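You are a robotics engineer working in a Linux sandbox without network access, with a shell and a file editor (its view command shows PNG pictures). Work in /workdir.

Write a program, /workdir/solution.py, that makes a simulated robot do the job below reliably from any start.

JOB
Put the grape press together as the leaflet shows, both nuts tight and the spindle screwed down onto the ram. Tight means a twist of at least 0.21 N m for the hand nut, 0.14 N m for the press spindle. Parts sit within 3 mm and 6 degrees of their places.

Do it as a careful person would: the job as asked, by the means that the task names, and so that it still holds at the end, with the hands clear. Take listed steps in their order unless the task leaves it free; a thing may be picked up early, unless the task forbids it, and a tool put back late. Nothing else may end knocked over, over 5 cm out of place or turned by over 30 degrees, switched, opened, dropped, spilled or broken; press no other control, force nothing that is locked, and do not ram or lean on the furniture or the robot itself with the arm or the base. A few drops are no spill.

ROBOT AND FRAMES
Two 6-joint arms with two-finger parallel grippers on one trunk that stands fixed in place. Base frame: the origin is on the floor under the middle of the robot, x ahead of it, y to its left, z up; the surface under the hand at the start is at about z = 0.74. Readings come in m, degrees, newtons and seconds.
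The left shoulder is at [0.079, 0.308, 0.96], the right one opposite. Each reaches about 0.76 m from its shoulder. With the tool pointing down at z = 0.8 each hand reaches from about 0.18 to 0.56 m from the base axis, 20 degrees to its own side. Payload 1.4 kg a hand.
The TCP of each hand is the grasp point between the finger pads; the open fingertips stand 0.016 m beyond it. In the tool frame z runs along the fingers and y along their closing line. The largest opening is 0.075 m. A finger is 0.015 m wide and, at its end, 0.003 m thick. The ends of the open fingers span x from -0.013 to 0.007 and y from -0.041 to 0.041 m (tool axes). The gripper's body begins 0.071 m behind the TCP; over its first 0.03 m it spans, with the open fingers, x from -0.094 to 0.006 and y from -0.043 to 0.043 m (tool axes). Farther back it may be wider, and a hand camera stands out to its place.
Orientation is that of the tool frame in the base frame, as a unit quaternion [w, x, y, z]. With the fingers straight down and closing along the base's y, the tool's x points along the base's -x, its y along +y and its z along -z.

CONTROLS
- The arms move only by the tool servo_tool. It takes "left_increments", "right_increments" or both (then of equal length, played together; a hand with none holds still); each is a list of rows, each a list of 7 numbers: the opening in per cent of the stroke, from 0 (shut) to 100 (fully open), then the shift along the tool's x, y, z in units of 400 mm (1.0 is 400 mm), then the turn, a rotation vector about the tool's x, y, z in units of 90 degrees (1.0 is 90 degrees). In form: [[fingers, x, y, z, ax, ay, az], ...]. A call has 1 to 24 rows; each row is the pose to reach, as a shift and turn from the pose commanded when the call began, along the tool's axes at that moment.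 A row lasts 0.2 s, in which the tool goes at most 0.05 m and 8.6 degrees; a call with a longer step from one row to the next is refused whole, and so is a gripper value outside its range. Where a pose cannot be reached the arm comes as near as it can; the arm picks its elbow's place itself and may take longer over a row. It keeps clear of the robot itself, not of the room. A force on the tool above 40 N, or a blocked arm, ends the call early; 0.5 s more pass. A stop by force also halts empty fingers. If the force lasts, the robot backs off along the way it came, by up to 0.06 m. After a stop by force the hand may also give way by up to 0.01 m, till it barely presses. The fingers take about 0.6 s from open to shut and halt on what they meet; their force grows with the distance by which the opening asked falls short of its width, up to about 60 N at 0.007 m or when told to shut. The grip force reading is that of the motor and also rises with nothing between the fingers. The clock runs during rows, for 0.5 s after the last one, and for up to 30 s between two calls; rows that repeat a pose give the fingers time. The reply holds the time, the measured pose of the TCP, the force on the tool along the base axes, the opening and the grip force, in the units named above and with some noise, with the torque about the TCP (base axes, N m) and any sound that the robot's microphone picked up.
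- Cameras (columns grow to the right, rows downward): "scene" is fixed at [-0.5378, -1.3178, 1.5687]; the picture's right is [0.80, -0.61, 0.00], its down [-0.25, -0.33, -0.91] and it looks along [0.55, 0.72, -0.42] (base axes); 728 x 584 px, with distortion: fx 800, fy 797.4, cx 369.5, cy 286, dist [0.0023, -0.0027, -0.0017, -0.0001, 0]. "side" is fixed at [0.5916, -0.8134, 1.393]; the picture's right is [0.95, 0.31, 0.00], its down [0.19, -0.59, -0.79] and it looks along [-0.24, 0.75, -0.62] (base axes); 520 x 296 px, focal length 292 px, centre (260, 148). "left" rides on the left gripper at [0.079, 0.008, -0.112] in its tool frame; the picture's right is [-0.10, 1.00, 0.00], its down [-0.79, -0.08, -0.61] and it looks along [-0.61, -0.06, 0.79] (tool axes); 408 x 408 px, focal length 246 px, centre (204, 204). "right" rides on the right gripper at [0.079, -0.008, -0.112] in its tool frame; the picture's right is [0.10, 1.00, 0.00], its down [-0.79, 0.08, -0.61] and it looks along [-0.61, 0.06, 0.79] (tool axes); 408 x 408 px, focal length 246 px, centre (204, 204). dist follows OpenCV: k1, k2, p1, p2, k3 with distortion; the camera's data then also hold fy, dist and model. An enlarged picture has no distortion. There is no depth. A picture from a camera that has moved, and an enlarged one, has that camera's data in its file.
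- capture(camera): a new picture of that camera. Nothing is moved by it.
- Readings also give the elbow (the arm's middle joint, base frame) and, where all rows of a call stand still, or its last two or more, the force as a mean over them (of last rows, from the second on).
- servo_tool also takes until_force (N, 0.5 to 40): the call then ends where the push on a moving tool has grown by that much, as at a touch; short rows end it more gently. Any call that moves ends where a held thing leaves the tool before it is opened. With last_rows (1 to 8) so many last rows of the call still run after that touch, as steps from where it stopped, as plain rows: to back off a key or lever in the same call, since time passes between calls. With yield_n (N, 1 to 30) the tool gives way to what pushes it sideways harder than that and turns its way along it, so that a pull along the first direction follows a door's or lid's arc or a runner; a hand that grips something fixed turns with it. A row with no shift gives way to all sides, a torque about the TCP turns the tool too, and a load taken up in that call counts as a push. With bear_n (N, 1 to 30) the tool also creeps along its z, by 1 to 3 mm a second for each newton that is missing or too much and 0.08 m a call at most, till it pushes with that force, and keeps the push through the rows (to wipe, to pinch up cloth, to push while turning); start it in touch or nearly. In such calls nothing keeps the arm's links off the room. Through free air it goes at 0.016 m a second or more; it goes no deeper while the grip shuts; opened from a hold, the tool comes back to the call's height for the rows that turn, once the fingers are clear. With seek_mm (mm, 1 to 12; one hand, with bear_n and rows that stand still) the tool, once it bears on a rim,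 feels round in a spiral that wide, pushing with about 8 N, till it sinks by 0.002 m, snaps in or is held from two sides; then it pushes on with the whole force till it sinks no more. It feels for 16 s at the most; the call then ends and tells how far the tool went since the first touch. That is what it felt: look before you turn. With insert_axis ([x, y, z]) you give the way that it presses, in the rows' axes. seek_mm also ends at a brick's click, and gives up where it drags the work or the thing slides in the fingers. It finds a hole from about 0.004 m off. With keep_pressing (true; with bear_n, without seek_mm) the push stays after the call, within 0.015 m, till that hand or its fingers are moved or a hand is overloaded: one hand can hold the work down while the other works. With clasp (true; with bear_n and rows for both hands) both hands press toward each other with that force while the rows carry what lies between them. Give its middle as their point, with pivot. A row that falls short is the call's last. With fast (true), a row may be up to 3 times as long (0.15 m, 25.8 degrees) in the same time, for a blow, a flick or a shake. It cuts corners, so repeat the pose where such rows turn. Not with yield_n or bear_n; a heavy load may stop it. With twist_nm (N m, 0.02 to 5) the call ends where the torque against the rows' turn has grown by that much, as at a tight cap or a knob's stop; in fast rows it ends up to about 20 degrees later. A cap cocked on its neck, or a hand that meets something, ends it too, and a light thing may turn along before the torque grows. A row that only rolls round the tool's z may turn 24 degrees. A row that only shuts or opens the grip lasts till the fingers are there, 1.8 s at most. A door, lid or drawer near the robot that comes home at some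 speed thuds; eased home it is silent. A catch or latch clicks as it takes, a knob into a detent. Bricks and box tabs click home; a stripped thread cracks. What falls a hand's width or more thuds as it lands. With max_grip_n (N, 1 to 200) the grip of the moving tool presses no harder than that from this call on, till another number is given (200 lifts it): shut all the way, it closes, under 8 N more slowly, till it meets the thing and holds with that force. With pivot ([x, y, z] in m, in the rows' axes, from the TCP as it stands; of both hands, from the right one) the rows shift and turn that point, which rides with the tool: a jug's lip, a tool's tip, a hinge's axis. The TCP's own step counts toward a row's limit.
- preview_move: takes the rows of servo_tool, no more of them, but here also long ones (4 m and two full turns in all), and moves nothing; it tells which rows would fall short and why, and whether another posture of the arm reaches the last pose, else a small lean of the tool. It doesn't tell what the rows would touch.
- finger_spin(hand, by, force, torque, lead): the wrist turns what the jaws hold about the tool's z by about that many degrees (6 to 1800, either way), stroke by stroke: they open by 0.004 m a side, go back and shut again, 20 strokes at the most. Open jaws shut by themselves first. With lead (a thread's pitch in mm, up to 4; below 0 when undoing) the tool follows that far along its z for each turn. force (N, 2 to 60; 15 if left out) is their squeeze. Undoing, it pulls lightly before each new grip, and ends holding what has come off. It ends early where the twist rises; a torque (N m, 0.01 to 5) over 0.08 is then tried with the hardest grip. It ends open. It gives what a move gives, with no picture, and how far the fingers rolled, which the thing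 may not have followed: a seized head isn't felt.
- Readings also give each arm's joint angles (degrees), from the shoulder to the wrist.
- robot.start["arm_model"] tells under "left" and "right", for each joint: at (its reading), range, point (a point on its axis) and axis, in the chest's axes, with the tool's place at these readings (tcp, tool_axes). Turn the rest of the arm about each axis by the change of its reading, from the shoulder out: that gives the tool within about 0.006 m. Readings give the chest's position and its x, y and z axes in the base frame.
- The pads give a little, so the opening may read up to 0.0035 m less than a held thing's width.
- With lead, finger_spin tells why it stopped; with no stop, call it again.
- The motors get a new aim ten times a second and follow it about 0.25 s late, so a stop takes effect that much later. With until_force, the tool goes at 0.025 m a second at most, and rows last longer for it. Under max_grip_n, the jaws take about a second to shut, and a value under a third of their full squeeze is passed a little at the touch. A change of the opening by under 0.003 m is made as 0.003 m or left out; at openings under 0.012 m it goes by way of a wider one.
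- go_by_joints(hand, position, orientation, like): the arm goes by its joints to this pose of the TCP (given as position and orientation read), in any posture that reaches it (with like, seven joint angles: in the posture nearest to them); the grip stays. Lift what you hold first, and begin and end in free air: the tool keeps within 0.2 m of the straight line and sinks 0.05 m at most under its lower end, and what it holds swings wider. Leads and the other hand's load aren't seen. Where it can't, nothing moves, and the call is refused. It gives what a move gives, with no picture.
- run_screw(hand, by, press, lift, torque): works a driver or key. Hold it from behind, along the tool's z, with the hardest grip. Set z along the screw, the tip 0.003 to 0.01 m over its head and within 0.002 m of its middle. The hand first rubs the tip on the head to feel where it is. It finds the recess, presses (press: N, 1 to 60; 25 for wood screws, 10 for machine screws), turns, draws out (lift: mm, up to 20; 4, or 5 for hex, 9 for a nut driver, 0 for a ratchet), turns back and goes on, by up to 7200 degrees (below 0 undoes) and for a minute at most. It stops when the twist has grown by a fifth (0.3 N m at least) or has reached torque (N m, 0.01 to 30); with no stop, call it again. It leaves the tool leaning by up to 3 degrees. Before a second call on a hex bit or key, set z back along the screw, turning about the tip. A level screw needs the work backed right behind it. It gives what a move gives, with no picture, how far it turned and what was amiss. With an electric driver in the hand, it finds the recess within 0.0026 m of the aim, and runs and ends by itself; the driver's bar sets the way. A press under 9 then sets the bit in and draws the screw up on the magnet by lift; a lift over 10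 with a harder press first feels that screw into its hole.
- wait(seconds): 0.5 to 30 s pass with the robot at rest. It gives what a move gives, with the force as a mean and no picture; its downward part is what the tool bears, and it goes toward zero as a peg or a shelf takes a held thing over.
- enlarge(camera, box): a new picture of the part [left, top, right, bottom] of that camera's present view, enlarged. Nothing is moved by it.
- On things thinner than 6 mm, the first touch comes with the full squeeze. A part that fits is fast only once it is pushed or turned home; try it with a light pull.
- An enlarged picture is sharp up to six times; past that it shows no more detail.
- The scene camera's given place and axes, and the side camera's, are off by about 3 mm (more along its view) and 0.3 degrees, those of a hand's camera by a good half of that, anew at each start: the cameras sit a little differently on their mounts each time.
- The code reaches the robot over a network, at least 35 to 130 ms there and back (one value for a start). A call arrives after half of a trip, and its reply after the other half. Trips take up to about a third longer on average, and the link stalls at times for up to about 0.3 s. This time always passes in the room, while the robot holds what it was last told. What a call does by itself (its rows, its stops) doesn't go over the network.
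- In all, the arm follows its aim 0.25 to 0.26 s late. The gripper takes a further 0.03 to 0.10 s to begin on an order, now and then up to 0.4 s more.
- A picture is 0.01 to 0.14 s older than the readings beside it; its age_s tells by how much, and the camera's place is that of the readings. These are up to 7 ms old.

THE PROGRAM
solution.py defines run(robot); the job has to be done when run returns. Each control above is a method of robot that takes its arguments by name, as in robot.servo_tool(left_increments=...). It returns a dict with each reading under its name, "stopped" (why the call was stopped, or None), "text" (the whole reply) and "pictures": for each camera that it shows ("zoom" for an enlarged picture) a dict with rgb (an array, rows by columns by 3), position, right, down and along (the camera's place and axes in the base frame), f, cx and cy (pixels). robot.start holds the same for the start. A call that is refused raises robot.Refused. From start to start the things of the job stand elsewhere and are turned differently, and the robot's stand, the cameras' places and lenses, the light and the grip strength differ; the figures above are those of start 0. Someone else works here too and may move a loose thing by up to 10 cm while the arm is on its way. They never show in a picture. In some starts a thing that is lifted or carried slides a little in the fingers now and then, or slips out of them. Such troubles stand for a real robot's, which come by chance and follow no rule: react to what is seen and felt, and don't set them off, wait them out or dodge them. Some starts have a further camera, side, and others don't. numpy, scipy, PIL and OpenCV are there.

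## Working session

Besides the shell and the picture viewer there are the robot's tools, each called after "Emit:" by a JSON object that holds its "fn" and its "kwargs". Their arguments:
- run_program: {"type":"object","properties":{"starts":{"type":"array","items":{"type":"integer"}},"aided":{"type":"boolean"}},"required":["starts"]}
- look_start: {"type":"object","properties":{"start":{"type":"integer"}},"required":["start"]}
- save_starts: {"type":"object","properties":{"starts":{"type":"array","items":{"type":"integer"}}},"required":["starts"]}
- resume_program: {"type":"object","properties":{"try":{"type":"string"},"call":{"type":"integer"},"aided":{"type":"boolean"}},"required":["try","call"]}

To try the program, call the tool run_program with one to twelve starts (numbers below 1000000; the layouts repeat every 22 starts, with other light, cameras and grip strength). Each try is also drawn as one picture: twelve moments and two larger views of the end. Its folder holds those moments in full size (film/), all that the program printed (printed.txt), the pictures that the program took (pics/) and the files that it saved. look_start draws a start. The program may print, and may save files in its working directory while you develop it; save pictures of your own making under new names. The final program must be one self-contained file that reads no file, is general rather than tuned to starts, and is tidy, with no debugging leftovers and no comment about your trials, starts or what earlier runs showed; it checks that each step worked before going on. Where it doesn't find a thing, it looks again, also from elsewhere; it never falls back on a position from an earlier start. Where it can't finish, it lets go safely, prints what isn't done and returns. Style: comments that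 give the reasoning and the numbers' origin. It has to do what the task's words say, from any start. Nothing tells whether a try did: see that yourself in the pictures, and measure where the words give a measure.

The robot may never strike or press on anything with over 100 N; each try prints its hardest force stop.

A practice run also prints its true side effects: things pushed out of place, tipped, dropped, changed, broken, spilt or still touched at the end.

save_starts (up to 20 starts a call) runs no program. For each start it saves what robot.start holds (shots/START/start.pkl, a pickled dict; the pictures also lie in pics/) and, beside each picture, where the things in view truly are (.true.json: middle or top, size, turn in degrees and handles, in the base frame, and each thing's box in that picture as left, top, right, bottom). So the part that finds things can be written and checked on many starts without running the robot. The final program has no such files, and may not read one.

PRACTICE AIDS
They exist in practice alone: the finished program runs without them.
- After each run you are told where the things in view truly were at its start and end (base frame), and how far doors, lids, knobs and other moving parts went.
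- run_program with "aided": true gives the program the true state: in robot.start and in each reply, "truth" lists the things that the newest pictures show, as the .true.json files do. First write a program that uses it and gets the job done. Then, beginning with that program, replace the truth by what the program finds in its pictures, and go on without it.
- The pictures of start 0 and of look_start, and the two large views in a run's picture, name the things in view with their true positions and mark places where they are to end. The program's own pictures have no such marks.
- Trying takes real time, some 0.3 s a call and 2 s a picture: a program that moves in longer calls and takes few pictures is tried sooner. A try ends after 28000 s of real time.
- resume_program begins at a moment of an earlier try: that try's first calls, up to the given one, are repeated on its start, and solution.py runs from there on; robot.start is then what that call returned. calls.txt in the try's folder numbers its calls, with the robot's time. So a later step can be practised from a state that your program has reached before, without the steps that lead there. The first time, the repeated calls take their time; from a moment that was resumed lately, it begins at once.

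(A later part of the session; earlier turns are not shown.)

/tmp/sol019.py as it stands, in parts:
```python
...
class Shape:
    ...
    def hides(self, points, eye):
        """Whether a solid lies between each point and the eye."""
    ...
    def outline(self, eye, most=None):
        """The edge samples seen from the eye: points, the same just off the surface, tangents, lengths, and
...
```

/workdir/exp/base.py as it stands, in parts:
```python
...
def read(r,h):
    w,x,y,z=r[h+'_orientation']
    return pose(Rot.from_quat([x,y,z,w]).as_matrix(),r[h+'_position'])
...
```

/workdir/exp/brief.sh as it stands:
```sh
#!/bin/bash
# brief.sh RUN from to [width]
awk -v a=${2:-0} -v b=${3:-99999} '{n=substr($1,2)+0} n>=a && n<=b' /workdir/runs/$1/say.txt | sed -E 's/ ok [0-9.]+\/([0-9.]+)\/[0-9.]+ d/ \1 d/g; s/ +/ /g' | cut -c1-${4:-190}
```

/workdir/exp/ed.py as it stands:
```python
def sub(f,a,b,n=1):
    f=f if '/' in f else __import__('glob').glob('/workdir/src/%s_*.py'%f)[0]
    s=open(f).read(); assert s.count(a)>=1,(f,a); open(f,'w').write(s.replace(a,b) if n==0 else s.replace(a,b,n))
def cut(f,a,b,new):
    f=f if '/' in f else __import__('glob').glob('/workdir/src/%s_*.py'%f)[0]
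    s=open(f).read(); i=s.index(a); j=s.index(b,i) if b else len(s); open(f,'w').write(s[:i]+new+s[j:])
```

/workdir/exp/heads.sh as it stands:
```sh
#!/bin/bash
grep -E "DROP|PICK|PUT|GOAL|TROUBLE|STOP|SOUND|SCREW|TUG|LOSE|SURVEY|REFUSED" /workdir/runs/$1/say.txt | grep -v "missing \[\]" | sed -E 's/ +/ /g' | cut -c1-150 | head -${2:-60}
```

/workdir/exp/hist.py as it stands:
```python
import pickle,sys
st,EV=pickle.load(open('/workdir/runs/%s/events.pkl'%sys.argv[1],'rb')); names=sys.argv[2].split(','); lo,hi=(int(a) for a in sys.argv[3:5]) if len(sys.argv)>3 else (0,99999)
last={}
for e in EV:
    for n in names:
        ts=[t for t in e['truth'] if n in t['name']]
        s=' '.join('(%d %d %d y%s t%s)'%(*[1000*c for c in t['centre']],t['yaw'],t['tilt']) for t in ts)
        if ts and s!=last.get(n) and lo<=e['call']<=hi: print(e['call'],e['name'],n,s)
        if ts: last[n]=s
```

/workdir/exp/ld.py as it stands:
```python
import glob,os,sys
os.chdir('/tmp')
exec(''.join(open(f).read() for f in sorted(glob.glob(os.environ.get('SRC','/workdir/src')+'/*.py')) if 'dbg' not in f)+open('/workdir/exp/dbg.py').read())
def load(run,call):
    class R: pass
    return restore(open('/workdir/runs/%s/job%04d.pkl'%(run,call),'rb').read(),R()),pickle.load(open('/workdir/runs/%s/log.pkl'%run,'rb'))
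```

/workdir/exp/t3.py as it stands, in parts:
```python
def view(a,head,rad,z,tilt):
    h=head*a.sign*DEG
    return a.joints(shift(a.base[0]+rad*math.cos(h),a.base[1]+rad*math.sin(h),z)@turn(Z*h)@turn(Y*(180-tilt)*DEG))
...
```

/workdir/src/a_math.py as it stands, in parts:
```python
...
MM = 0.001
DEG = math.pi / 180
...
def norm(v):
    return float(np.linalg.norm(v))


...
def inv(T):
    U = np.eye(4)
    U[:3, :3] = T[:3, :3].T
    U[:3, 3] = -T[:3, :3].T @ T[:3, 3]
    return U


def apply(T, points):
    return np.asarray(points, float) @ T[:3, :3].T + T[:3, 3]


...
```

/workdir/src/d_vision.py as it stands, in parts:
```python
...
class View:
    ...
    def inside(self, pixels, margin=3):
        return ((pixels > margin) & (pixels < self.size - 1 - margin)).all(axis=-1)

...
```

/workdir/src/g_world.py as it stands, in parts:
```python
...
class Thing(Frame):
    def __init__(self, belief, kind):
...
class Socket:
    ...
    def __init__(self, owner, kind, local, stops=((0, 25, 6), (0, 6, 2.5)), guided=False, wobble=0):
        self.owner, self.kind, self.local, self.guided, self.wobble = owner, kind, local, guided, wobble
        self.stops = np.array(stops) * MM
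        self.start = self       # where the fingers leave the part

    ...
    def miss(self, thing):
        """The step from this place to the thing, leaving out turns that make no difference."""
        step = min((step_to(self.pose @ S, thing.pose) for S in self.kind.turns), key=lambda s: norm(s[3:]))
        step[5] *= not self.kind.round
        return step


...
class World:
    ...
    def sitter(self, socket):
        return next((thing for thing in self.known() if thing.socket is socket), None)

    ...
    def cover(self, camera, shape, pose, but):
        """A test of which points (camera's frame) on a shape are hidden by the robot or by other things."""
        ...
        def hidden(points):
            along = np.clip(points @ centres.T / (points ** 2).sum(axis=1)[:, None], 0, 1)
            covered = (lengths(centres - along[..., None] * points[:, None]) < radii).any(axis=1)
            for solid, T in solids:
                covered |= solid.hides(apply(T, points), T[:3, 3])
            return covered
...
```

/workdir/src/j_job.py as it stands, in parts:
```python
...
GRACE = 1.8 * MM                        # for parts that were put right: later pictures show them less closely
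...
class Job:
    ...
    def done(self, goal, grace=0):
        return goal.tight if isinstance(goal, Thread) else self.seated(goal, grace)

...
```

View /workdir/runs/035_start6/film/11_1036s.png

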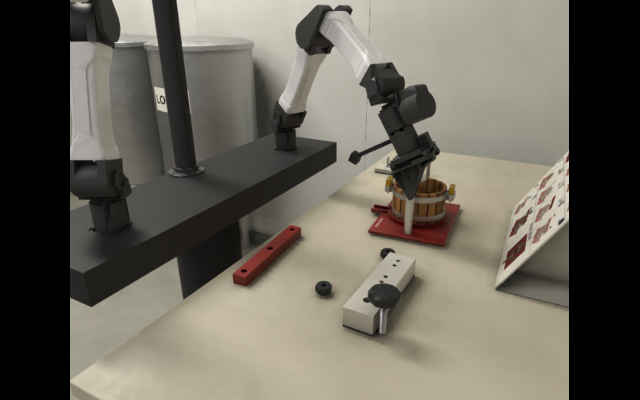

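```bash
cd /workdir; cat exp/bench.py; sed -n 60,318p src/d_vision.py
```

```text
# bench.py RUN [from to] : open-loop replay of the vision events of a run with the present sources
import sys,os,glob,pickle,json,time
run_name=[a for a in sys.argv[1:] if 'start' in a][0]; nums=[int(a) for a in sys.argv[1:] if a.isdigit()]; LO,HI=(nums+[0,99999][len(nums):])
D='/workdir/runs/'+run_name; O='/tmp/b_'+run_name; os.makedirs(O,exist_ok=True); os.chdir(O)
for f in glob.glob('ov*.jpg'): os.remove(f)
exec(''.join(open(f).read() for f in sorted(glob.glob('/workdir/src/*.py')))+open('/workdir/exp/dbg.py').read())
for a in sys.argv[1:]:
    if a.endswith('.py') and 'bench' not in a: exec(open('/workdir/'+a).read())
F=[f for f in sorted(glob.glob(D+'/pics/*.png'),key=lambda f:int(f.split('/')[-1].split('_')[0])) if '/000_' not in f]; st,events=pickle.load(open(D+'/events.pkl','rb'))
class Rb:
    start=st
    def get(s,p): G['call']=p[3]; return dict(p[1],rgb=cv2.imread(F[p[0]])[...,::-1])
    def capture(s,camera):
        c=[p for p in s.pics if p[2] is None]; p=c[min(s.n,len(c)-1)]; s.n+=1; s.whole=s.get(p); return {'pictures':{camera:s.whole}}
    def enlarge(s,camera,box):
        c=[p for p in s.pics if p[2] is not None]; d=lambda p:np.abs(np.subtract(p[2],box)).max()
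        if c and d(min(c,key=d))<(0.3 if s.name=='search' else 9)*(box[2]-box[0]): return {'pictures':{'zoom':s.get(min(c,key=d))}}
        p=s.whole; k=408/(box[2]-box[0]); im=cv2.resize(p['rgb'][box[1]:box[3],box[0]:box[2]],(408,408),interpolation=cv2.INTER_CUBIC)
        return {'pictures':{'zoom':dict(p,rgb=im,f=p['f']*k,cx=(p['cx']-box[0])*k,cy=(p['cy']-box[1])*k)}}
R=Rb(); job=None if os.environ.get('SNAP') else Job(R); G['inev']=1; t0=time.time(); first=0
snaps=sorted(f for f in glob.glob('/tmp/snap_%s_*.pkl'%run_name) if int(f[-8:-4])<=LO)
if snaps and LO: job=restore(open(snaps[-1],'rb').read(),R); first=int(snaps[-1][-8:-4]); G['job']=job
if os.environ.get('SNAP'): job=restore(open(D+'/job%04d.pkl'%int(os.environ['SNAP']),'rb').read(),R); G['job']=job; first=int(os.environ.get('FIRST',os.environ['SNAP']))
for t in job.world.things: t.shape=t.kind.shape; t.__dict__.setdefault('setbacks',[]); t.__dict__.setdefault('taken',None)
job.world.trunk=trunk_shape(),job.world.trunk[1]
w=job.world
def thing(c):
    cand=[t for t in w.all(KINDS[c[0]]) if t.known]
    if not cand: return None
    return min(cand,key=lambda t:norm(t.middle-c[1])-(t.held and c[2]))
def place(c):
    if c is None: return None
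    if c[0]=='table': return Socket(None,KINDS[c[1]],c[2])
    if c[0]=='rack': return w.racks[c[1]]
    g=job.steps[c[1]][c[2]]; return g.start if c[0]=='start' else g
last=None
for e in events:
    if e['call']<first or e['call']>HI: continue
    if e['name']=='study' and not e['thing'][2] and last!='study' and last!='release' and not LO: snapshot(job,'/tmp/snap_%s_%04d.pkl'%(run_name,e['call']))
    last=e['name']
    if e['name']=='look' and not LO: snapshot(job,'/tmp/snap_%s_%04d.pkl'%(run_name,e['call']))
    if e['name']=='search' and all(t.known for t in w.things): continue
    for h,(q,read,o) in zip(w.hands,e['arms']): h.arm.q,h.arm.read,h.arm.opening=q,read,o
    R.pics,R.n,R.name=e['pics'],0,e['name']; G['call']=e['call']; G['truth']=e['truth']; hand=w.hands[e.get('side')=='right']
    t=thing(e['thing']) if 'thing' in e else 1
    if t is None: say('no thing',e['name'],KINDS[e['thing'][0]].name); continue
    try:
        if e['name']=='look': w.look(hand)
        elif e['name']=='search': w.search(hand); say('search: missing',[t.kind.name for t in w.things if not t.known])
        elif e['name']=='study': job.workers[hand].study(t,place(e['place']))
        elif e['name']=='glance': job.workers[hand].glance(t,place(e['place']))
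        elif e['name']=='bed': w.bed(t,place(e['place']))
        elif e['name']=='grasp': say('PICK',t.kind.name); w.grasp(hand,t,Grip(e['grip'],0))
        elif e['name']=='release': say('RELEASE',t.kind.name); w.release(t,place(e['place']))
    except Trouble: pass
flush_pic(); print('%.0f s'%(time.time()-t0))
        """For each stuff, a map of how much the pixels look like it."""
        hue, saturation, value = cv2.split(cv2.cvtColor(cv2.GaussianBlur(self.rgb, (0, 0), 0.6) / 255, cv2.COLOR_RGB2HSV))
        hue = (hue + 60) % 360 - 60
        # With the white balanced, the table's saturation is under 0.2 and that of wood over 0.45.
        # Red lies round a hue of 0 degrees, wood at 24 to 35 and brass at 38 to 46, but for where it mirrors wood.
        coloured = ramp(saturation, 0.26, 0.38) * ramp(value, 0.06, 0.12)
        red = coloured * ramp(hue, 19, 12) * ramp(hue, -40, -25)
        warm = coloured * ramp(hue, 10, 17) * ramp(hue, 70, 58)
        brass = warm * (0.5 + 0.5 * ramp(hue, 32, 37) * ramp(saturation, 0.36, 0.5))
        grey = 1 - np.maximum(red, warm)
        black = ramp(value / np.percentile(value, 92), 0.5, 0.33) * grey
        return [stuff.astype(np.float32) for stuff in (red, warm, brass, black, grey - black, grey)]

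    @cached_property
    def layers(self):
        """One map of edges for each slant, then one for each stuff."""
        gx, gy = self.gradients
        slopes = [lengths(gx * math.cos(a) + gy * math.sin(a)) for a in np.arange(SLANTS) * math.pi / SLANTS]
        layers = []
        for k, slope in enumerate(slopes):
            edges = ramp(slope - 1.3 * slopes[k - SLANTS // 2], self.grain, self.grain + 0.03) * (1 - self.blind)
            # Where edges lie all about, as on print, a match says little.
            layers.append(cv2.GaussianBlur(edges, (0, 0), 0.9) - cv2.blur(edges, (15, 15)))
        return np.array(layers + [stuff * (1 - self.blind) for stuff in self.stuffs], np.float32)

    @cached_property
    def padded(self):
        return np.pad(self.layers, ((0, 0), (2 * WIDEST_SCAN,) * 2, (2 * WIDEST_SCAN,) * 2))

    def windows(self, layers, pixels, weights, reach):
        """The weighted sum of the layers' surroundings at the pixels."""
        corner = np.round(pixels).astype(int) + 2 * WIDEST_SCAN - reach
        side = 2 * reach + 1
        near = ((corner >= 0) & (corner + side <= self.size + 4 * WIDEST_SCAN)).all(axis=1)
        stack = sliding_window_view(self.padded, (side, side), axis=(1, 2))
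        return np.tensordot(weights[near].astype(np.float32), stack[layers[near], corner[near, 1], corner[near, 0]], 1)

    def dots(self, radius):
        """The pixels of spots of about that radius which are darker than all round them."""
        grey = cv2.GaussianBlur(self.tones.mean(axis=2), (0, 0), 0.4 * radius)
        n = math.ceil(2 * radius)
        around = cv2.erode(grey, cv2.circle(np.zeros((2 * n + 1,) * 2, np.uint8), (n, n), n, 1))
        y, x = np.array(np.nonzero(((around > grey + 0.03 + self.grain) & (grey == cv2.erode(grey, None)))[1:-1, 1:-1])) + 1
        before, after = np.c_[grey[y, x - 1], grey[y - 1, x]], np.c_[grey[y, x + 1], grey[y + 1, x]]
        return np.c_[x, y] + (before - after) / (2 * (before + after) - 4 * grey[y, x, None] + 1e-9)

    def edges_near(self, pixels, normals, reach):
        """How far along each normal the likeliest edge lies, and how clear it is (0 to 1)."""
        offsets = np.arange(-math.ceil(reach) - 1, math.ceil(reach) + 1.1, 0.5)
        lines = pixels[:, None] + normals[:, None] * offsets[:, None]
        along = normals[:, None, ::-1] * [1.5, -1.5]
        tones = sum(cv2.remap(self.tones, (lines + k * along).astype(np.float32), None, cv2.INTER_LINEAR,
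                              borderMode=cv2.BORDER_REPLICATE) for k in (-1, 0, 1)) / 3
        slope, offsets = lengths(tones[:, 2:] - tones[:, :-2]), offsets[2:-2]
        before, here, after = slope[:, :-2], slope[:, 1:-1], slope[:, 2:]
        merit = np.minimum(here, 0.12) * (here > before) * (here >= after) * np.exp(-0.5 * (offsets / (0.6 * reach)) ** 2)
        best = np.arange(len(pixels)), merit.argmax(axis=1)
        peak = 0.25 * (before - after)[best] / np.minimum((before + after - 2 * here)[best], -1e-6)
        # In logarithms, a blurred edge seems to lie toward its dark side, by a share of its rise.
        dark_side = DARKWARD * (tones[:, 4:] - tones[:, :-4]).mean(axis=2)[best]
        floor = 0.006 + 1.5 * self.grain
        return offsets[best[1]] + np.clip(peak, -0.5, 0.5) + dark_side, ramp(here[best], floor, floor + 0.05) * (merit[best] > 0)


def trace(view, pose, outline):
    """Pixels, normals and lengths in pixels of edge samples."""
    pixels = view.project(apply(pose, outline.points))
    along = view.project(apply(pose, outline.points + outline.pieces)) - pixels
    return pixels, unit(along)[:, ::-1] * [1, -1], lengths(along)


def slopes(view, pose, points, normals):
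    """How many pixels each point goes along its normal, for a step along the shape's axes."""
    seen_at = apply(pose, points)
    depthward = -(normals * seen_at[:, :2]).sum(axis=1) / seen_at[:, 2]
    slope = (np.c_[normals, depthward] * view.focal / seen_at[:, 2:]) @ pose[:3, :3]
    return np.c_[slope, np.cross(points, slope)]


def variants(view, shape, pose, doubt):
    """Poses to start a fit from. It finds plain shifts by itself, but other changes of the outline only
    within some 3 pixels, so these are tried along the two ways in which the doubt warps it the most."""
    outline = shape.outline(inv(pose)[:3, 3], most=150)
    pixels, normals, _ = trace(view, pose, outline)
    shown = view.inside(pixels) & (apply(pose, outline.points)[:, 2] > 0.02)
    poses = [pose]
    if shown.sum() > 10:
        points, normals, root = outline.points[shown], normals[shown], np.linalg.cholesky(doubt)
        J = slopes(view, pose, points, normals) @ root
        shifts = np.linalg.lstsq(normals, J, rcond=0.05)[0]
        _, sizes, ways = np.linalg.svd((J - normals @ shifts) / math.sqrt(len(J)), full_matrices=False)
        depth = apply(pose, points)[:, 2].mean()
        for size, way, most in zip(sizes, ways, (5, 2)):
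            count = min(round(2 * size / 2.5), most)
            for sigmas in np.setdiff1d(np.linspace(-2, 2, 2 * count + 1), 0) if count else ():
                poses.append(shift(*-sigmas * shifts @ way * depth / view.focal, 0) @ moved(pose, sigmas * root @ way))
    return poses


def scan(view, shape, pose, reach, hidden=None):
    """How well edges and colours agree with the picture, for each shift of the shape across it."""
    eye = inv(pose)[:3, 3]
    outline = shape.outline(eye, most=220)
    few = np.arange(min(len(shape.skin), 110))
    few = few[~shape.hides(shape.skin[few], eye)]
    if hidden:
        outline, few = outline.only(~hidden(outline.lifted)), few[~hidden(shape.skin[few])]
    pixels, normals, spans = trace(view, pose, outline)
    slants = np.round(np.arctan2(normals[:, 1], normals[:, 0]) / math.pi * SLANTS).astype(int) % SLANTS
    edges = view.windows(slants, pixels, spans / (spans.sum() + 1e-9), reach)
    spots, weights = view.project(apply(pose, shape.spots[few])), shape.telling(eye)[few]
    return edges, view.windows(SLANTS + shape.stuff[few], spots, weights / (weights.sum() + 1e-9), reach)


def shifted(view, shape, pose, scores):
    """The pose shifted across the picture to where the scores peak."""
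    peak = np.array(np.unravel_index(scores.argmax(), scores.shape))[::-1] - len(scores) // 2
    return shift(*(peak * apply(pose, shape.middle)[2] / view.focal), 0) @ pose


def match(view, shape, pose, reach):
    """The best score of a scan, and the pose that has it."""
    edges, colour = scan(view, shape, pose, reach)
    scores = edges + 0.4 * colour
    return scores.max(), shifted(view, shape, pose, scores)


def climb(view, shape, pose):
    """Turns a pose and moves it in depth for as long as that makes it match better. Returns as `match` does."""
    score, pose = match(view, shape, pose, 3)
    for size in (1, 1, 0.5, 0.5):
        for axis in (*np.eye(3), *-np.eye(3)):
            middle = apply(pose, shape.middle)
            trials = [turn(axis * size * 9 * DEG, middle) @ pose] + [shift(*middle * axis[2] * size * 0.07) @ pose] * bool(axis[2])
            score, pose = max([(score, pose)] + [match(view, shape, trial, 3) for trial in trials], key=lambda entry: entry[0])
    return score, pose


class Fit:
    """A shape's pose fitted to a picture, from a guess whose covariance is `doubt`, or from a better `start`.

    pose      in the camera's frame
    weight    what the picture alone says of it: the inverse covariance of a step along the shape's axes
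    share     how much of the outline is in view, and pixels: how long that is
    support   how much of that lies on edges of the picture, and ends: the same for the direction in which it is least
    colour    how much of the surface in view has the right colour
    """

    def __init__(self, view, shape, guess, doubt, hidden=None, start=None, reach=None):
        depth = max(apply(guess, shape.middle)[2], 0.03)
        view = view.reduced(view.focal / depth / shape.finest)
        self.view, self.shape, self.pose = view, shape, guess if start is None else start
        self.guess, self.prior = guess, np.linalg.inv(doubt)
        self.hidden = (lambda points: hidden(apply(self.pose, points))) if hidden else None
        self.share = self.pixels = self.support = self.ends = self.colour = 0.0
        self.scale = view.focal / depth
        about_middle = adjoint(shift(*-shape.middle))
        across = guess[:2, :3] @ (about_middle @ doubt @ about_middle.T)[:3, :3] @ guess[:2, :3].T
        if self.draw_in(self.scale * (reach or math.sqrt(np.linalg.eigvalsh(across)[-1]))):
            spots, eye = view.project(apply(self.pose, shape.spots)), inv(self.pose)[:3, 3]
            seen = view.inside(spots) & ~shape.hides(shape.skin, eye)
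            if hidden:
                seen &= ~self.hidden(shape.skin)
            weights, (x, y) = shape.telling(eye)[seen], np.round(spots[seen]).astype(int).T
            colours = [view.stuffs[stuff][j - 1:j + 2, i - 1:i + 2].max() for stuff, i, j in zip(shape.stuff[seen], x, y)]
            self.colour = (weights @ np.array(colours) + 0.7) / (weights.sum() + 1)

    @property
    def merit(self):
        return self.support + 0.5 * self.colour

    @property
    def sure(self):
        return self.support > 0.8 and self.colour > 0.7

    def draw_in(self, sigma):
        """Scans a reduced picture some `sigma` pixels round the pose, then refines it up to full size."""
        coarse = self.view.reduced(max(sigma / 6, min(sigma / 2, self.shape.radius * self.scale / 40)))
        sigma *= coarse.focal / self.view.focal
        reach = int(np.clip(3 * sigma, 2, WIDEST_SCAN))
        edges, colour = scan(coarse, self.shape, self.pose, reach, self.hidden)
        away = np.hypot(*np.mgrid[-reach:reach + 1, -reach:reach + 1]) / (sigma + 1)
        self.pose = shifted(coarse, self.shape, self.pose, edges + 0.3 * colour - 0.008 * away ** 2)
        levels = [self.view]
        while levels[0] is not coarse:
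            levels.insert(0, levels[0].halved)
        return (all(self.refine(level, (5, 4, 3, 3) if level is coarse else (3, 2.5, 2)) for level in levels)
                and self.refine(self.view, (2, 2)))

    def samples(self, view, shape):
        """The part of the outline that the picture can show."""
        outline = shape.outline(inv(self.pose)[:3, 3])
        pixels, _, drawn = trace(view, self.pose, outline)
        seen = view.inside(pixels) & (apply(self.pose, outline.points)[:, 2] > 0.02)
        if self.hidden:
            seen[seen] = ~self.hidden(outline.lifted[seen])
        spans = lengths(outline.pieces)
        self.share, self.pixels = spans[seen].sum() / (spans.sum() + 1e-9), drawn[seen].sum()
        return outline.only(seen)

    def step(self, view, outline, normals, off, weights):
        """A Gauss-Newton step that moves the samples by `off` pixels along their normals."""
        J = np.c_[slopes(view, self.pose, outline.points, normals), off]
        # An edge may be drawn wrong as a whole, however many pixels show it. That much is left unexplained.
        members = (outline.edges == np.unique(outline.edges)[:, None]) * weights
        sums, firm = members @ J, (EDGE_ERROR * self.scale * view.focal / self.view.focal) ** -2
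        M = J.T @ (J * weights[:, None]) - sums.T @ (sums / (members.sum(axis=1)[:, None] + firm))
        self.weight, self.pull = M[:6, :6], M[:6, 6]
        step = np.linalg.solve(self.weight + self.prior, self.pull + self.prior @ step_to(self.pose, self.guess))
        self.pose, self.pull = moved(self.pose, step), self.pull - self.weight @ step

    def refine(self, view, reaches):
        """Draws the outline onto the nearest edges."""
        outline = self.samples(view, self.shape)
        if len(outline.points) < 8:
            return False
        for reach in reaches:
            pixels, normals, drawn = trace(view, self.pose, outline)
            off, clear = view.edges_near(pixels, normals, reach)
            # Eight pixels of clear edge count as one measurement good to a pixel.
            counts = np.minimum(drawn / 8, 1)
            self.step(view, outline, normals, off, counts * clear / (1 + (off / (0.4 * reach)) ** 2))
        slack = 0.1 * MM * self.scale
        on_edge = ramp(clear, 0, 0.4) * ramp(np.abs(off), 1.8 + slack, 0.9 + slack)
        counts = counts * np.where(on_edge > 0.5, np.sqrt(outline.bound), outline.bound)
        self.support = counts @ on_edge / counts.sum() if view is self.view else 0.0
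        facing = normals.T * counts
        self.ends = np.linalg.eigvals(np.linalg.solve(facing @ normals + 0.01 * np.eye(2), facing * on_edge @ normals)).real.min()
        return True


class SieveFit(Fit):
    """The dish's rim is faint and doubled, but its holes are crisp. They lie on circles, whatever its turn."""

    def draw_in(self, sigma):
        view = self.view
        points = self.samples(view, SIEVE).points
        holes = view.dots(SIEVE_HOLE * MM * self.scale)
        if len(points) < 60 or not len(holes):
            return len(points) >= 60
        pitch = 1.2 * MM * self.scale
        steps = np.arange(-(count := min(math.ceil(3 * sigma / pitch), 20)), count + 1) * pitch
        shifts = np.stack(np.meshgrid(steps, steps), axis=-1)
        tree = KDTree(view.project(apply(self.pose, points)))
        away = tree.query(holes - shifts[:, :, None], distance_upper_bound=2 * pitch)[0]
        scores = np.exp(-(away / pitch) ** 2).sum(axis=-1) - 0.3 * (lengths(shifts) / (sigma + pitch)) ** 2
        self.pose = shift(*shifts.reshape(-1, 2)[scores.argmax()] / self.scale, 0) @ self.pose
        outline = self.samples(view, SIEVE)
        if len(outline.points) < 60:
            return False
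        for reach in np.array([2, 1.5, 1, 0.7, 0.7]) * MM * self.scale:
            pixels, normals, _ = trace(view, self.pose, outline)
            away, k = KDTree(pixels).query(holes)
            off, near = ((holes - pixels[k]) * normals[k]).sum(axis=1), away < 2 * reach
            self.step(view, outline.only(k), normals[k], off, 4 * near / (1 + (off / (0.5 * reach)) ** 2))
        # Each circle has six holes more than the last, so they are 2 pi / 6 circle steps apart.
        expected = lengths(outline.pieces).sum() / (SIEVE_STEP * MM * math.tau / 6)
        self.support = min(1.0, (near & (np.abs(off) < reach)).sum() / (0.85 * expected))
        return True
```

```bash
cd /workdir; export OMP_NUM_THREADS=1 OPENBLAS_NUM_THREADS=1; echo "
import resource,atexit
atexit.register(lambda: print('peak MB',resource.getrusage(resource.RUSAGE_SELF).ru_maxrss/1024))" > exp/rss.py; python3 exp/bench.py 035_start16 0 1300 exp/rss.py; rm -f /tmp/snap_035*
```

```text
T325 the staple isn't seen where it should be
231 s
peak MB 1276.95703125
```

```bash
cd /workdir; export OMP_NUM_THREADS=1 OPENBLAS_NUM_THREADS=1; grep -n "hidden" src/d_vision.py src/g_world.py exp/dbg.py | cut -c1-170; python3 - <<'E'
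exec(open('/workdir/exp/ed.py').read())
sub('d','''        self.guess, self.prior = guess, np.linalg.inv(doubt)
        self.hidden = (lambda points: hidden(apply(self.pose, points))) if hidden else None
''','''        self.guess, self.prior, self.cover = guess, np.linalg.inv(doubt), cover
''')
sub('d','def __init__(self, view, shape, guess, doubt, hidden=None, start=None, reach=None):','def __init__(self, view, shape, guess, doubt, cover, start=None, reach=None):')
sub('d','''            seen = view.inside(spots) & ~shape.hides(shape.skin, eye)
            if hidden:
                seen &= ~self.hidden(shape.skin)
''','''            seen = view.inside(spots) & ~shape.hides(shape.skin, eye) & ~self.hidden(shape.skin)
''')
sub('d','''    @property
    def merit(self):''','''    def hidden(self, points):
        return self.cover(apply(self.pose, points))

    @property
    def merit(self):''')
sub('d','''        if self.hidden:
            seen[seen] = ~self.hidden(outline.lifted[seen])''','''        seen[seen] = ~self.hidden(outline.lifted[seen])''')
sub('d','''    """A shape's pose fitted to a picture, from a guess whose covariance is `doubt`, or from a better `start`.
''','''    """A shape's pose fitted to a picture, from a guess whose covariance is `doubt`, or from a better `start`.

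    `cover` tells which points are hidden by other things.
''')
E
python3 exp/bench.py 035_start16 0 1300 exp/rss.py; rm -f /tmp/snap_035*
```

```text
src/d_vision.py:159:def scan(view, shape, pose, reach, hidden=None):
src/d_vision.py:165:    if hidden:
src/d_vision.py:166:        outline, few = outline.only(~hidden(outline.lifted)), few[~hidden(shape.skin[few])]
src/d_vision.py:208:    def __init__(self, view, shape, guess, doubt, hidden=None, start=None, reach=None):
src/d_vision.py:213:        self.hidden = (lambda points: hidden(apply(self.pose, points))) if hidden else None
src/d_vision.py:221:            if hidden:
src/d_vision.py:222:                seen &= ~self.hidden(shape.skin)
src/d_vision.py:240:        edges, colour = scan(coarse, self.shape, self.pose, reach, self.hidden)
src/d_vision.py:254:        if self.hidden:
src/d_vision.py:255:            seen[seen] = ~self.hidden(outline.lifted[seen])
src/g_world.py:233:        """A test of which points (camera's frame) on a shape are hidden by the robot or by other things."""
src/g_world.py:248:        def hidden(points):
src/g_world.py:254:        return hidden
src/g_world.py:265:        hidden = np.zeros(len(points), bool)
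src/g_world.py:268:                hidden |= other.shape.hides(apply(inv(other.pose), points), apply(inv(other.pose), eye))
src/g_world.py:269:        return hidden.mean() < 0.3 and not self.behind_trunk(hand, tool, thing.middle)
src/g_world.py:276:        hidden = self.cover(camera, shape, start, thing)
src/g_world.py:278:            return SieveFit(view, shape, guess, doubt, hidden, start)
src/g_world.py:282:        fits = [Fit(view, shape, guess, doubt, hidden, pose @ turn(Z * roll), reach)
exp/dbg.py:47:    if fit.hidden: ok&=~fit.hidden(l)
T325 the staple isn't seen where it should be
204 s
peak MB 234.77734375
```

```bash
cd /workdir; export OMP_NUM_THREADS=1 OPENBLAS_NUM_THREADS=1; cat > /tmp/d.py <<'E'
exec(open('/workdir/exp/ld.py').read())
run=sys.argv[1]
for f in sorted(glob.glob('/workdir/runs/%s/job*.pkl'%run)):
    c=int(f[-8:-4]); job,L=load(run,c); G['job']=job
    o=[]
    for st in job.steps[:6]:
        for g in st:
            t=job.world.sitter(g)
            if t: m=g.miss(t); o.append('%s %.1f,%.1f,%.1f/%.1f%s'%(g.kind.name.split()[-1][:4],*(m[:3]/MM),norm(m[3:5])/DEG,'' if job.done(g,GRACE) else '!!'))
    print(c,' | '.join(o[:5]))
E
python3 /tmp/d.py 035_start5; grep -n "dish" runs/035_start5/say.txt | tail -3 | cut -c1-260
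```

```text
61 
173 dish -0.1,-0.8,-0.1/0.2
226 dish -0.2,-1.0,-0.2/0.0 | half -0.3,1.2,0.3/0.1
348 dish 4.8,1.9,-0.3/0.2!! | half 3.3,1.1,0.3/0.5!! | half -1.2,-0.8,0.0/0.3
414 dish 4.8,1.9,-0.3/0.1!! | half -1.0,0.1,0.2/0.2 | half -1.0,-0.9,0.1/0.4
494 dish 4.8,1.9,-0.3/0.1!! | half -1.4,-0.4,0.3/0.3 | half -1.2,-1.1,0.1/0.3 | stap -1.0,-2.1,0.1/0.1
538 dish 4.8,1.9,-0.3/0.1!! | half -1.2,-0.1,0.2/0.3 | half -0.2,-1.4,0.1/0.3 | stap 0.7,-0.5,-0.7/0.1 | stap -0.7,-1.6,0.1/0.1
636 dish 4.8,1.9,-0.3/0.1!! | half -1.2,0.3,0.1/0.3 | half -0.0,-1.3,0.1/0.3 | stap -0.5,0.9,-0.1/0.8 | stap -0.3,-1.3,0.0/0.1
684 dish 4.8,1.9,-0.3/0.1!! | half -1.3,0.3,0.1/0.3 | half -0.0,-1.3,0.1/0.3 | stap -0.5,0.9,-0.1/0.8 | stap -0.4,-1.3,0.1/0.1
726 dish 4.8,1.9,-0.3/0.1!! | half -1.1,0.1,0.1/0.3 | half 0.0,-1.3,0.0/0.3 | stap -0.5,0.8,-0.1/0.8 | stap -0.2,-1.0,0.1/0.1
786 dish 4.8,1.9,-0.3/0.1!! | half -0.6,-0.1,0.2/0.3 | half -0.8,-1.0,0.1/0.3 | stap -0.7,1.0,0.1/0.7 | stap 0.4,-0.9,0.2/0.1
999 dish 4.8,1.9,-0.3/0.1!! | half -1.2,0.1,0.3/0.2 | half 0.1,-0.9,0.2/0.3 | stap -0.8,0.9,0.2/0.7 | stap -0.4,-0.9,0.3/0.1
1164 dish 4.8,1.9,-0.3/0.1!! | half -1.4,0.4,0.3/0.2 | half -0.0,-1.1,0.2/0.3 | stap -0.7,1.1,0.2/0.7 | stap -0.6,-0.9,0.3/0.1
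77:[160]   study pan ok 0.42/0.87/0.87 d1.0, dish ok 1.00/1.00/0.94 d0.0, z:pan ok 0.17/0.95/0.96 d0.1, z:dish ok 1.00/1.00/0.94 d0.0 miss(0.5 -1.6 -0.2|-0.2 0.1 -0.0) err[-0.5 -0.5 -1.7] t0
79:[166]   study pan ok 0.43/0.86/0.86 d0.5, dish ok 1.00/1.00/0.94 d0.0, z:pan ok 0.17/0.95/0.96 d0.1, z:dish ok 1.00/1.00/0.94 d0.0 miss(0.3 -0.1 0.4|0.2 0.1 -0.0) err[-0.8 -0.1 -2.1] t1
82:[172]   study pan ok 0.63/0.83/0.94 d1.0, dish ok 1.00/1.00/0.96 d1.0, z:pan ok 0.24/0.90/0.94 d0.3, z:dish ok 1.00/1.00/0.96 d0.6 miss(-0.0 -0.9 -0.2|-0.2 -0.2 -0.0) err[-0.2 -1.  -0.7] t0
```

```bash
cd /workdir; exp/heads.sh 035_start5 30; exp/brief.sh 035_start5 240 348 170 | grep -v travel | head -60; python3 exp/hist.py 035_start5 "dish,half,pan" 230 420 | cut -c1-200 | head -40
```

```text
[61] GOAL strainer dish
[63] TUG left [583. 146.6 740. ] -91.37294098438194 [-0.9 0.4 -0. ]
[92] TUGGED [571.1 154.4 740.3] -85.59519543222166
[92] TUG left [571.1 154.4 740.3] -85.59519543222166 [-0.6 0.8 -0. ]
[121] TUGGED [560.8 166.3 740.3] -80.73401080262089
[121] PICK left strainer dish at [500.7 403. 748.5] cost 0.0 t=214
[140] PUT left strainer dish pan [561.2 166. 752. ] t=234
[173] GOAL basket half
[173] PICK left basket half at [623.7 570.2 782.4] cost 0.8 t=267
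[190] PUT left basket half pan [562.2 164.1 752.2] t=296
[226] GOAL basket half
[226] PICK left basket half at [743.2 271.5 782.1] cost 5.8 t=330
[240] PUT left basket half pan [561.9 163.2 752.2] t=358
[284] PICK left basket half at [555.4 194.9 795.1] cost 1.1 t=404
[301] PUT left basket half pan [561.9 163.3 752.3] t=421
[348] GOAL basket half
[348] PICK left basket half at [567.4 126.3 794.9] cost 1.1 t=457
[370] PUT left basket half pan [561.9 163.6 752.4] t=484
[414] GOAL staple
[416] PICK right staple at [ 405.5 -301.5 758.6] cost 0.2 t=535
[433] PUT right staple None [ 405.7 -300. 740.1] t=552
[451] PICK left staple at [ 405.1 -299.6 759.2] cost 0.5 t=575
[468] PUT left staple pan [638.7 176.8 808.4] t=600
[494] GOAL staple
[496] PICK right staple at [ 575.3 -304.3 758.7] cost 0.5 t=637
[510] PUT right staple pan [486.6 152.2 808.4] t=653
[538] GOAL ram
[541] PICK left ram at [497.2 -96.5 790.2] cost 0.4 t=695
[556] PUT left ram pan [561.8 164.3 756.4] t=714
[593] PICK left ram at [564.1 163.1 806.3] cost 0.3 t=752
[240] study half GONE 0.87/0.49/0.78 d0.0, z:half GONE 0.87/0.39/0.71 d0.0 tilt34
[240] held (-13.6 0.0 -4.0|1.2 -9.3 1.8) open 7.2 tilt 66
[240] PUT left basket half pan [561.9 163.2 752.2] t=358
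[246] study pan 0.97 d1.2, half GONE 0.91/0.55/0.75 d0.0, z:pan 0.97 d0.2, z:half GONE 0.77/0.41/0.74 d0.0 miss(11.7 -1.3 97.6|-0.5 -0.1 -0.1) err[ 12.5 -14.2 -21.9] t22
[248] study pan 0.97 d0.0, half no 0.88/0.51/0.80 d0.0, z:pan 0.97 d0.1, z:half 0.89 d29.3 miss(35.0 -27.6 114.9|-16.6 -14.4 -1.5) err[ 0.4 -0.1 0.2] t22
[249] settle (-1.3 1.4 -0.7|0.1 0.1 -0.1) 0 (-1.3 1.4 -0.7|0.1 0.1 -0.1)
[251] study pan 0.93 d2.6, half 0.92 d0.3, z:pan 0.95 d0.1, z:half 0.87 d0.0 miss(7.2 -0.1 96.2|-0.1 0.2 -0.3) err[-0.1 -0.2 -0.4] t1
[252] settle (-0.8 4.2 -1.0|0.2 0.2 0.3) 1 (-2.2 0.3 -1.2|0.1 0.3 0.1)
[254] settle (2.2 1.3 0.8|-0.0 -0.3 0.1) 1 (-0.2 -0.2 1.2|-0.2 -0.1 -0.0)
[256] study pan 0.91 d0.4, half 0.91 d0.1, z:pan 0.92 d0.1, z:half 0.88 d0.0 miss(12.6 0.2 25.4|0.1 -0.2 0.1) err[-0.1 -0.3 -1. ] t0
[260] creep [-0. 0. 12.5] 4 lag 0.6 (-0.9 -1.0 0.6|-0.0 0.2 -0.1)
[262] study pan 0.96 d0.8, half 0.91 d0.1, z:pan 0.96 d0.1, z:half 0.88 d0.0 miss(11.7 1.0 15.0|0.1 0.0 -0.1) err[ 0.8 0. -0.5] t0
[266] creep [-1.9 11.8 -0. ] 4 lag 0.2 (-1.3 -0.0 -0.3|-0.1 0.1 -0.2)
[268] study pan 0.97 d0.5, half 0.92 d0.1, z:pan 0.92 d0.1, z:half 0.86 d0.0 miss(0.1 1.5 13.9|0.1 0.0 -0.1) err[ 0.2 -0.6 -0.6] t0
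[269] settle (1.3 0.0 0.6|0.1 -0.1 0.1) 1 (0.3 -0.1 -0.6|0.1 0.0 0.0)
[273] creep [-0. 0. 12.5] 4 lag 1.4 (0.8 0.7 1.4|-0.2 -0.1 0.0)
[275] study pan 0.87 d1.1, half 0.92 d0.3, z:pan 0.92 d0.1, z:half 0.89 d0.1 miss(-2.0 -0.3 3.3|-0.1 0.2 0.0) err[ 0. 0.3 -1.4] t1
[277] settle (-0.4 1.7 -1.0|0.2 0.2 -0.0) 2 (0.0 0.5 -0.5|0.0 -0.0 -0.1)
[278] creep [-0. 0. 3.] 1 lag 1.2 (-1.0 -0.0 1.2|-0.1 0.1 0.1)
[278] lower True (-1.0 -0.0 0.2|-0.1 0.1 0.1)
[283] study pan 0.86 d0.6, half 0.85 d2.7, z:pan 0.90 d0.3, z:half 0.90 d0.4 miss(-1.5 1.8 0.4|0.3 -0.2 -0.0) err[ 1. -0.6 -0. ] t0
[284] PICK left basket half at [555.4 194.9 795.1] cost 1.1 t=404
[287] study half 0.86 d0.1, z:half 0.87 d0.1 tilt0
[289] settle (2.9 -1.6 2.2|-0.3 -0.6 0.1) 1 (0.2 -0.6 1.8|-0.1 -0.1 0.0)
[291] study half 0.89 d0.3, z:half 0.86 d1.6 tilt0
[291] settle (-1.8 0.6 1.0|-0.1 0.0 0.0) 0 (-1.8 0.6 1.0|-0.1 0.0 0.0)
[293] settle (3.3 -1.0 1.9|-0.9 -0.5 -0.2) 1 (0.3 -0.3 -0.3|-0.2 -0.2 0.1)
[301] study half 0.87 d3.9, z:half 0.87 d0.4 tilt2
[301] held (1.5 -0.5 -2.0|-2.4 1.0 -0.0) open 7.5 tilt 40
[301] PUT left basket half pan [561.9 163.3 752.3] t=421
[304] study pan 0.96 d1.2, half 0.89 d0.1, z:pan 0.96 d0.3, z:half 0.88 d0.1 miss(11.1 -0.5 97.0|-0.2 0.0 -0.5) err[ 0.2 0.6 -0.5] t0
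[305] settle (-1.1 -0.1 -1.6|0.1 0.3 0.1) 0 (-1.1 -0.1 -1.6|0.1 0.3 0.1)
[307] study pan 0.94 d0.2, half 0.90 d0.0, z:pan 0.93 d0.2, z:half 0.87 d0.0 miss(10.9 -0.9 96.8|-0.3 0.1 -0.1) err[ 0.2 -0.2 -0.8] t1
[309] settle (2.0 -0.9 0.2|0.0 -0.1 0.1) 1 (0.5 0.0 -1.8|-0.1 -0.2 -0.0)
[311] study pan 0.93 d0.5, half 0.93 d0.1, z:pan 0.96 d0.1, z:half 0.89 d0.0 miss(11.1 1.6 29.2|0.1 -0.0 -0.1) err[ 1.4 -0.6 -0.3] t0
[315] creep [-0. -0. 12.5] 4 lag 2.0 (0.5 -1.5 2.0|-0.1 -0.3 0.1)
[317] study pan 0.96 d0.7, half 0.91 d0.1, z:pan 0.96 d0.1, z:half 0.88 d0.0 miss(10.5 -0.4 16.1|-0.2 0.2 0.1) err[ 1.6 -0.9 -0.5] t1
[321] creep [-1.9 11.8 0. ] 4 lag -0.3 (0.7 -0.1 0.3|-0.1 -0.1 -0.1)
[323] study pan 0.95 d0.5, half 0.92 d0.1, z:pan 0.94 d0.1, z:half 0.88 d0.0 miss(-0.2 -0.6 14.1|-0.0 0.1 -0.0) err[ 1.1 -0.7 -0.5] t0
[327] creep [-0. -0. 12.5] 4 lag 1.6 (2.0 -1.3 1.6|-0.1 -0.6 -0.1)
[329] study pan 0.94 d0.1, half 0.88 d0.2, z:pan 0.88 d0.1, z:half 0.90 d0.1 miss(-2.6 -2.0 4.0|-0.5 0.4 -0.1) err[ 1.2 -0.4 -0.7] t1
[333] settle (-1.7 1.8 -1.4|0.3 0.5 0.1) 4 (0.5 0.1 0.7|-0.1 -0.1 0.0)
[335] study pan 0.89 d0.1, half 0.89 d0.1, z:pan 0.88 d0.1, z:half 0.89 d0.0 miss(-0.5 1.0 1.1|0.2 -0.1 -0.1) err[ 0.7 -1. -0.4] t0
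[341] settle (0.6 0.6 0.7|-0.0 -0.2 0.1) 6 (0.9 -1.0 1.1|-0.1 -0.2 0.1)
[342] creep [-0. -0. 3.] 1 lag 1.5 (1.3 -1.0 1.5|-0.0 -0.1 -0.2)
[342] lower True (1.3 -1.0 0.5|-0.0 -0.1 -0.2)
[347] study pan 0.87 d0.6, half 0.88 d0.6, z:pan 0.90 d0.2, z:half 0.92 d0.2 miss(-1.2 -0.7 0.0|0.3 -0.1 -0.1) err[ 0.4 0. -0.4] t0
[348] SURVEY missing []
[348] GOAL basket half
[348] SURVEY missing []
[348] PICK left basket half at [567.4 126.3 794.9] cost 1.1 t=457
238 glance half (773 273 843 y4.0 t34) (565 133 795 y-80.0 t0)
244 study half (564 223 914 y100.0 t22) (565 133 795 y-80.0 t0)
249 study half (552 204 891 y99.0 t1) (565 133 795 y-80.0 t0)
254 study half (551 209 821 y99.0 t0) (565 133 795 y-80.0 t0)
260 study half (550 209 810 y99.0 t0) (565 133 795 y-80.0 t0)
266 study half (552 197 809 y99.0 t0) (565 133 795 y-80.0 t0)
273 study half (553 195 799 y99.0 t1) (565 133 795 y-81.0 t0)
281 study half (552 196 795 y99.0 t0) (565 133 795 y-81.0 t0)
299 glance dish (561 160 761 y-115.0 t0)
299 glance half (552 207 895 y97.0 t2) (564 130 795 y-84.0 t0)
302 study half (551 208 892 y99.0 t0) (564 130 795 y-84.0 t0)
305 study half (552 208 892 y99.0 t1) (564 130 795 y-84.0 t0)
309 study half (550 209 824 y99.0 t0) (564 130 795 y-84.0 t0)
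315 study half (552 209 811 y99.0 t1) (564 130 795 y-84.0 t0)
321 study half (554 198 809 y99.0 t0) (564 130 795 y-84.0 t0)
327 study half (555 196 799 y99.0 t1) (564 130 795 y-84.0 t0)
333 study half (553 197 796 y99.0 t0) (564 130 795 y-84.0 t0)
345 study half (554 196 795 y99.0 t0) (564 130 795 y-84.0 t0)
368 glance dish (561 161 761 y-114.0 t0)
368 glance half (554 196 795 y99.0 t0) (554 121 909 y-85.0 t2)
371 study half (554 196 795 y99.0 t0) (563 123 908 y-80.0 t1)
374 study half (554 196 795 y99.0 t0) (566 121 891 y-81.0 t1)
377 study half (554 196 795 y99.0 t0) (566 121 823 y-81.0 t1)
383 study half (554 196 795 y99.0 t0) (564 120 809 y-81.0 t0)
389 study dish (558 162 761 y-114.0 t0)
389 study half (554 196 795 y99.0 t0) (562 131 808 y-81.0 t0)
399 study dish (558 164 761 y-114.0 t0)
399 study half (554 196 795 y99.0 t0) (562 133 796 y-81.0 t0)
411 study half (554 196 795 y99.0 t0) (563 134 795 y-81.0 t0)
```

```bash
cd /workdir; cat > exp/seat.py <<'E'
# seat.py RUN... : true offsets (mm, pan frame) of the dish/halves/ram over time, from the aided truth
import sys,pickle,numpy as np
for run in sys.argv[1:]:
    try: st,ev=pickle.load(open('/workdir/runs/%s/events.pkl'%run,'rb'))
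    except Exception: continue
    pan=None; hist={}
    for e in ev:
        T=e['truth']
        for t in T:
            if t['name']=='press pan':
                a=np.radians(t['yaw']); R=np.array([[np.cos(a),-np.sin(a)],[np.sin(a),np.cos(a)]]); pan=np.array(t['centre'][:2])+R@[0,0.014],R,t['yaw']
        if pan is None: continue
        for t in T:
            o=pan[1].T@(np.array(t['centre'][:2])-pan[0])*1000; z=t['centre'][2]; k=None
            if t['name']=='strainer dish' and abs(z-.761)<.002 and np.hypot(*o)<15: k='dish'
            if t['name']=='press ram' and abs(z-.806)<.003 and np.hypot(*o)<15: k='ram'
            if t['name']=='basket half' and abs(z-.795)<.0012 and np.hypot(*o)<45: k='half+' if o[0]>0 else 'half-'; o[0]-=32*np.sign(o[0]); o=np.r_[o,(t['yaw']-pan[2]+90)%180-90]
            if k: hist.setdefault(k,[]).append((e['call'],o))
    print(run,' | '.join('%s[%d] %s'%(k,h[-1][0],' '.join('%.1f'%x for x in h[-1][1])) for k,h in hist.items()))
E
python3 exp/seat.py $(ls runs | grep -E "^0(2[0-9]|3[0-5])_start")
```

```text
020_start0 dish[497] -1.5 2.9 | half-[497] 0.5 1.3 1.0 | half+[497] 0.8 0.9 1.0 | ram[497] 1.5 3.2
020_start6 dish[489] 2.0 0.9 | half+[489] 2.3 3.6 3.0 | half-[489] 0.8 -1.8 1.0
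020_start8 dish[374] -1.0 -1.0
021_start0 dish[725] -1.2 3.0 | half-[725] -0.2 1.8 1.0 | half+[725] 1.0 1.3 1.0 | ram[725] 1.8 3.2
022_start0 half-[754] -0.5 1.2 1.0 | half+[754] 0.8 0.9 1.0 | ram[754] 1.5 3.2 | dish[754] -1.5 2.9
023_start0 dish[1131] -1.5 2.9 | half-[1131] -0.5 1.2 1.0 | half+[1131] 0.8 0.9 1.0 | ram[1131] 1.5 3.2
024_start0 dish[2232] 1.0 0.1 | half-[2232] 1.0 -0.1 -1.0 | half+[2232] 1.1 0.3 -1.0 | ram[2232] 1.1 -0.9
024_start2 dish[332] -0.6 1.0 | half-[332] -0.6 -0.3 0.0 | half+[332] -0.2 -0.6 1.0
024_start5 dish[2119] -0.4 1.1 | half+[2119] -1.4 -0.1 0.0 | half-[2119] -1.8 -0.4 0.0 | ram[2119] -0.3 2.1
024_start6 dish[1558] -1.0 0.1 | half+[1558] -0.9 0.9 1.0 | half-[1558] -1.1 -0.7 0.0 | ram[1558] -2.1 -0.8
025_start1 dish[525] 0.5 0.1 | half+[525] -0.3 -1.3 0.0 | half-[525] -0.9 0.9 -1.0 | ram[525] 0.3 -0.9
025_start2 dish[1121] -0.8 1.0 | half-[1121] -3.1 0.8 -1.0 | half+[1121] -1.3 -1.2 0.0 | ram[1121] 0.4 -0.9
025_start3 dish[1265] 0.0 0.0 | half-[1265] 0.0 1.0 0.0 | half+[1265] -1.0 -1.0 0.0 | ram[1265] 1.0 -0.0
025_start9 dish[1244] 1.0 0.0 | half+[1244] 0.0 -2.0 -1.0 | half-[1244] -1.0 -1.0 -2.0 | ram[1244] 2.0 -1.0
026_start10 dish[1020] 1.2 0.8 | half-[1020] 0.5 -0.7 0.0 | half+[1020] 1.5 0.1 0.0 | ram[1020] 0.5 -0.4
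026_start4 dish[1074] -0.2 -0.4 | half-[1074] 0.2 -0.2 0.0 | half+[1074] 1.0 0.9 1.0 | ram[1074] -0.5 0.6
026_start7 dish[1342] 1.0 -1.0 | half+[1342] 3.4 -1.4 -5.0 | half-[1342] 2.1 1.9 -8.0
026_start8 dish[1172] -0.0 -0.0 | half+[1172] -1.0 -1.0 0.0 | half-[1172] -1.0 1.0 -1.0 | ram[1172] 0.0 1.0
027_start11 dish[1011] -1.3 0.5 | half+[1011] 0.3 0.1 0.0 | half-[1011] -0.0 -0.6 0.0 | ram[1011] -1.4 -0.5
027_start12 dish[823] -0.0 0.1 | half+[823] -0.5 1.8 0.0 | half-[823] -0.3 0.6 0.0 | ram[823] 0.8 -1.0
027_start13 
028_start15 dish[566] 5.2 -0.1 | half-[566] -0.4 -1.2 0.0
028_start16 dish[1004] -0.7 0.1 | half+[1004] 0.0 -0.6 -1.0 | half-[1004] -0.3 0.1 -1.0 | ram[1004] -1.7 -0.1
028_start17 dish[1123] -4.2 -1.7 | half+[1123] -4.6 5.1 11.0 | half-[1123] -2.6 -7.6 11.0
028_start36 dish[358] -1.3 2.0 | half+[358] 0.8 0.6 0.0
029_start15 
033_start15 dish[1278] -0.8 1.6 | half-[1278] -0.8 0.7 -1.0 | half+[1278] -1.4 1.7 -1.0 | ram[1278] 0.4 -1.8
033_start17 dish[1190] 0.0 1.0 | half+[1190] -0.0 -1.2 0.0 | half-[1190] -0.0 1.3 -1.0 | ram[1190] -1.0 0.1
033_start18 dish[1167] -2.5 -0.3 | half-[1167] -0.8 1.1 -1.0 | half+[1167] -0.6 -0.9 0.0 | ram[1167] -0.3 -0.1
033_start19 dish[627] 0.5 1.0 | half-[627] -3.5 0.8 -3.0 | half+[627] 0.5 0.1 0.0
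034_start19 dish[1198] -0.5 -1.0 | half-[1198] -0.5 0.9 0.0 | half+[1198] 0.5 0.1 1.0 | ram[1198] 0.5 -1.0
034_start2 dish[539] -0.5 0.0 | half-[539] -0.7 0.7 0.0 | half+[539] -1.4 1.3 0.0
034_start36 dish[294] -1.2 -4.0
034_start5 dish[448] -0.5 0.3 | half+[448] 0.2 1.6 0.0 | half-[448] -0.7 1.9 0.0
035_start16 dish[1289] -1.5 -1.0 | half+[1289] -1.9 -1.0 0.0 | half-[1289] -3.0 -1.5 0.0 | ram[1289] 0.5 -0.7
035_start2 dish[1387] -0.5 0.0 | half-[1387] 0.6 -2.2 0.0 | half+[1387] 1.9 -1.4 -1.0 | ram[1387] -0.4 -1.0
035_start5 dish[1351] 0.2 0.1 | half+[1351] -0.4 0.2 0.0 | half-[1351] 0.1 2.2 0.0 | ram[1351] 1.4 1.0
```

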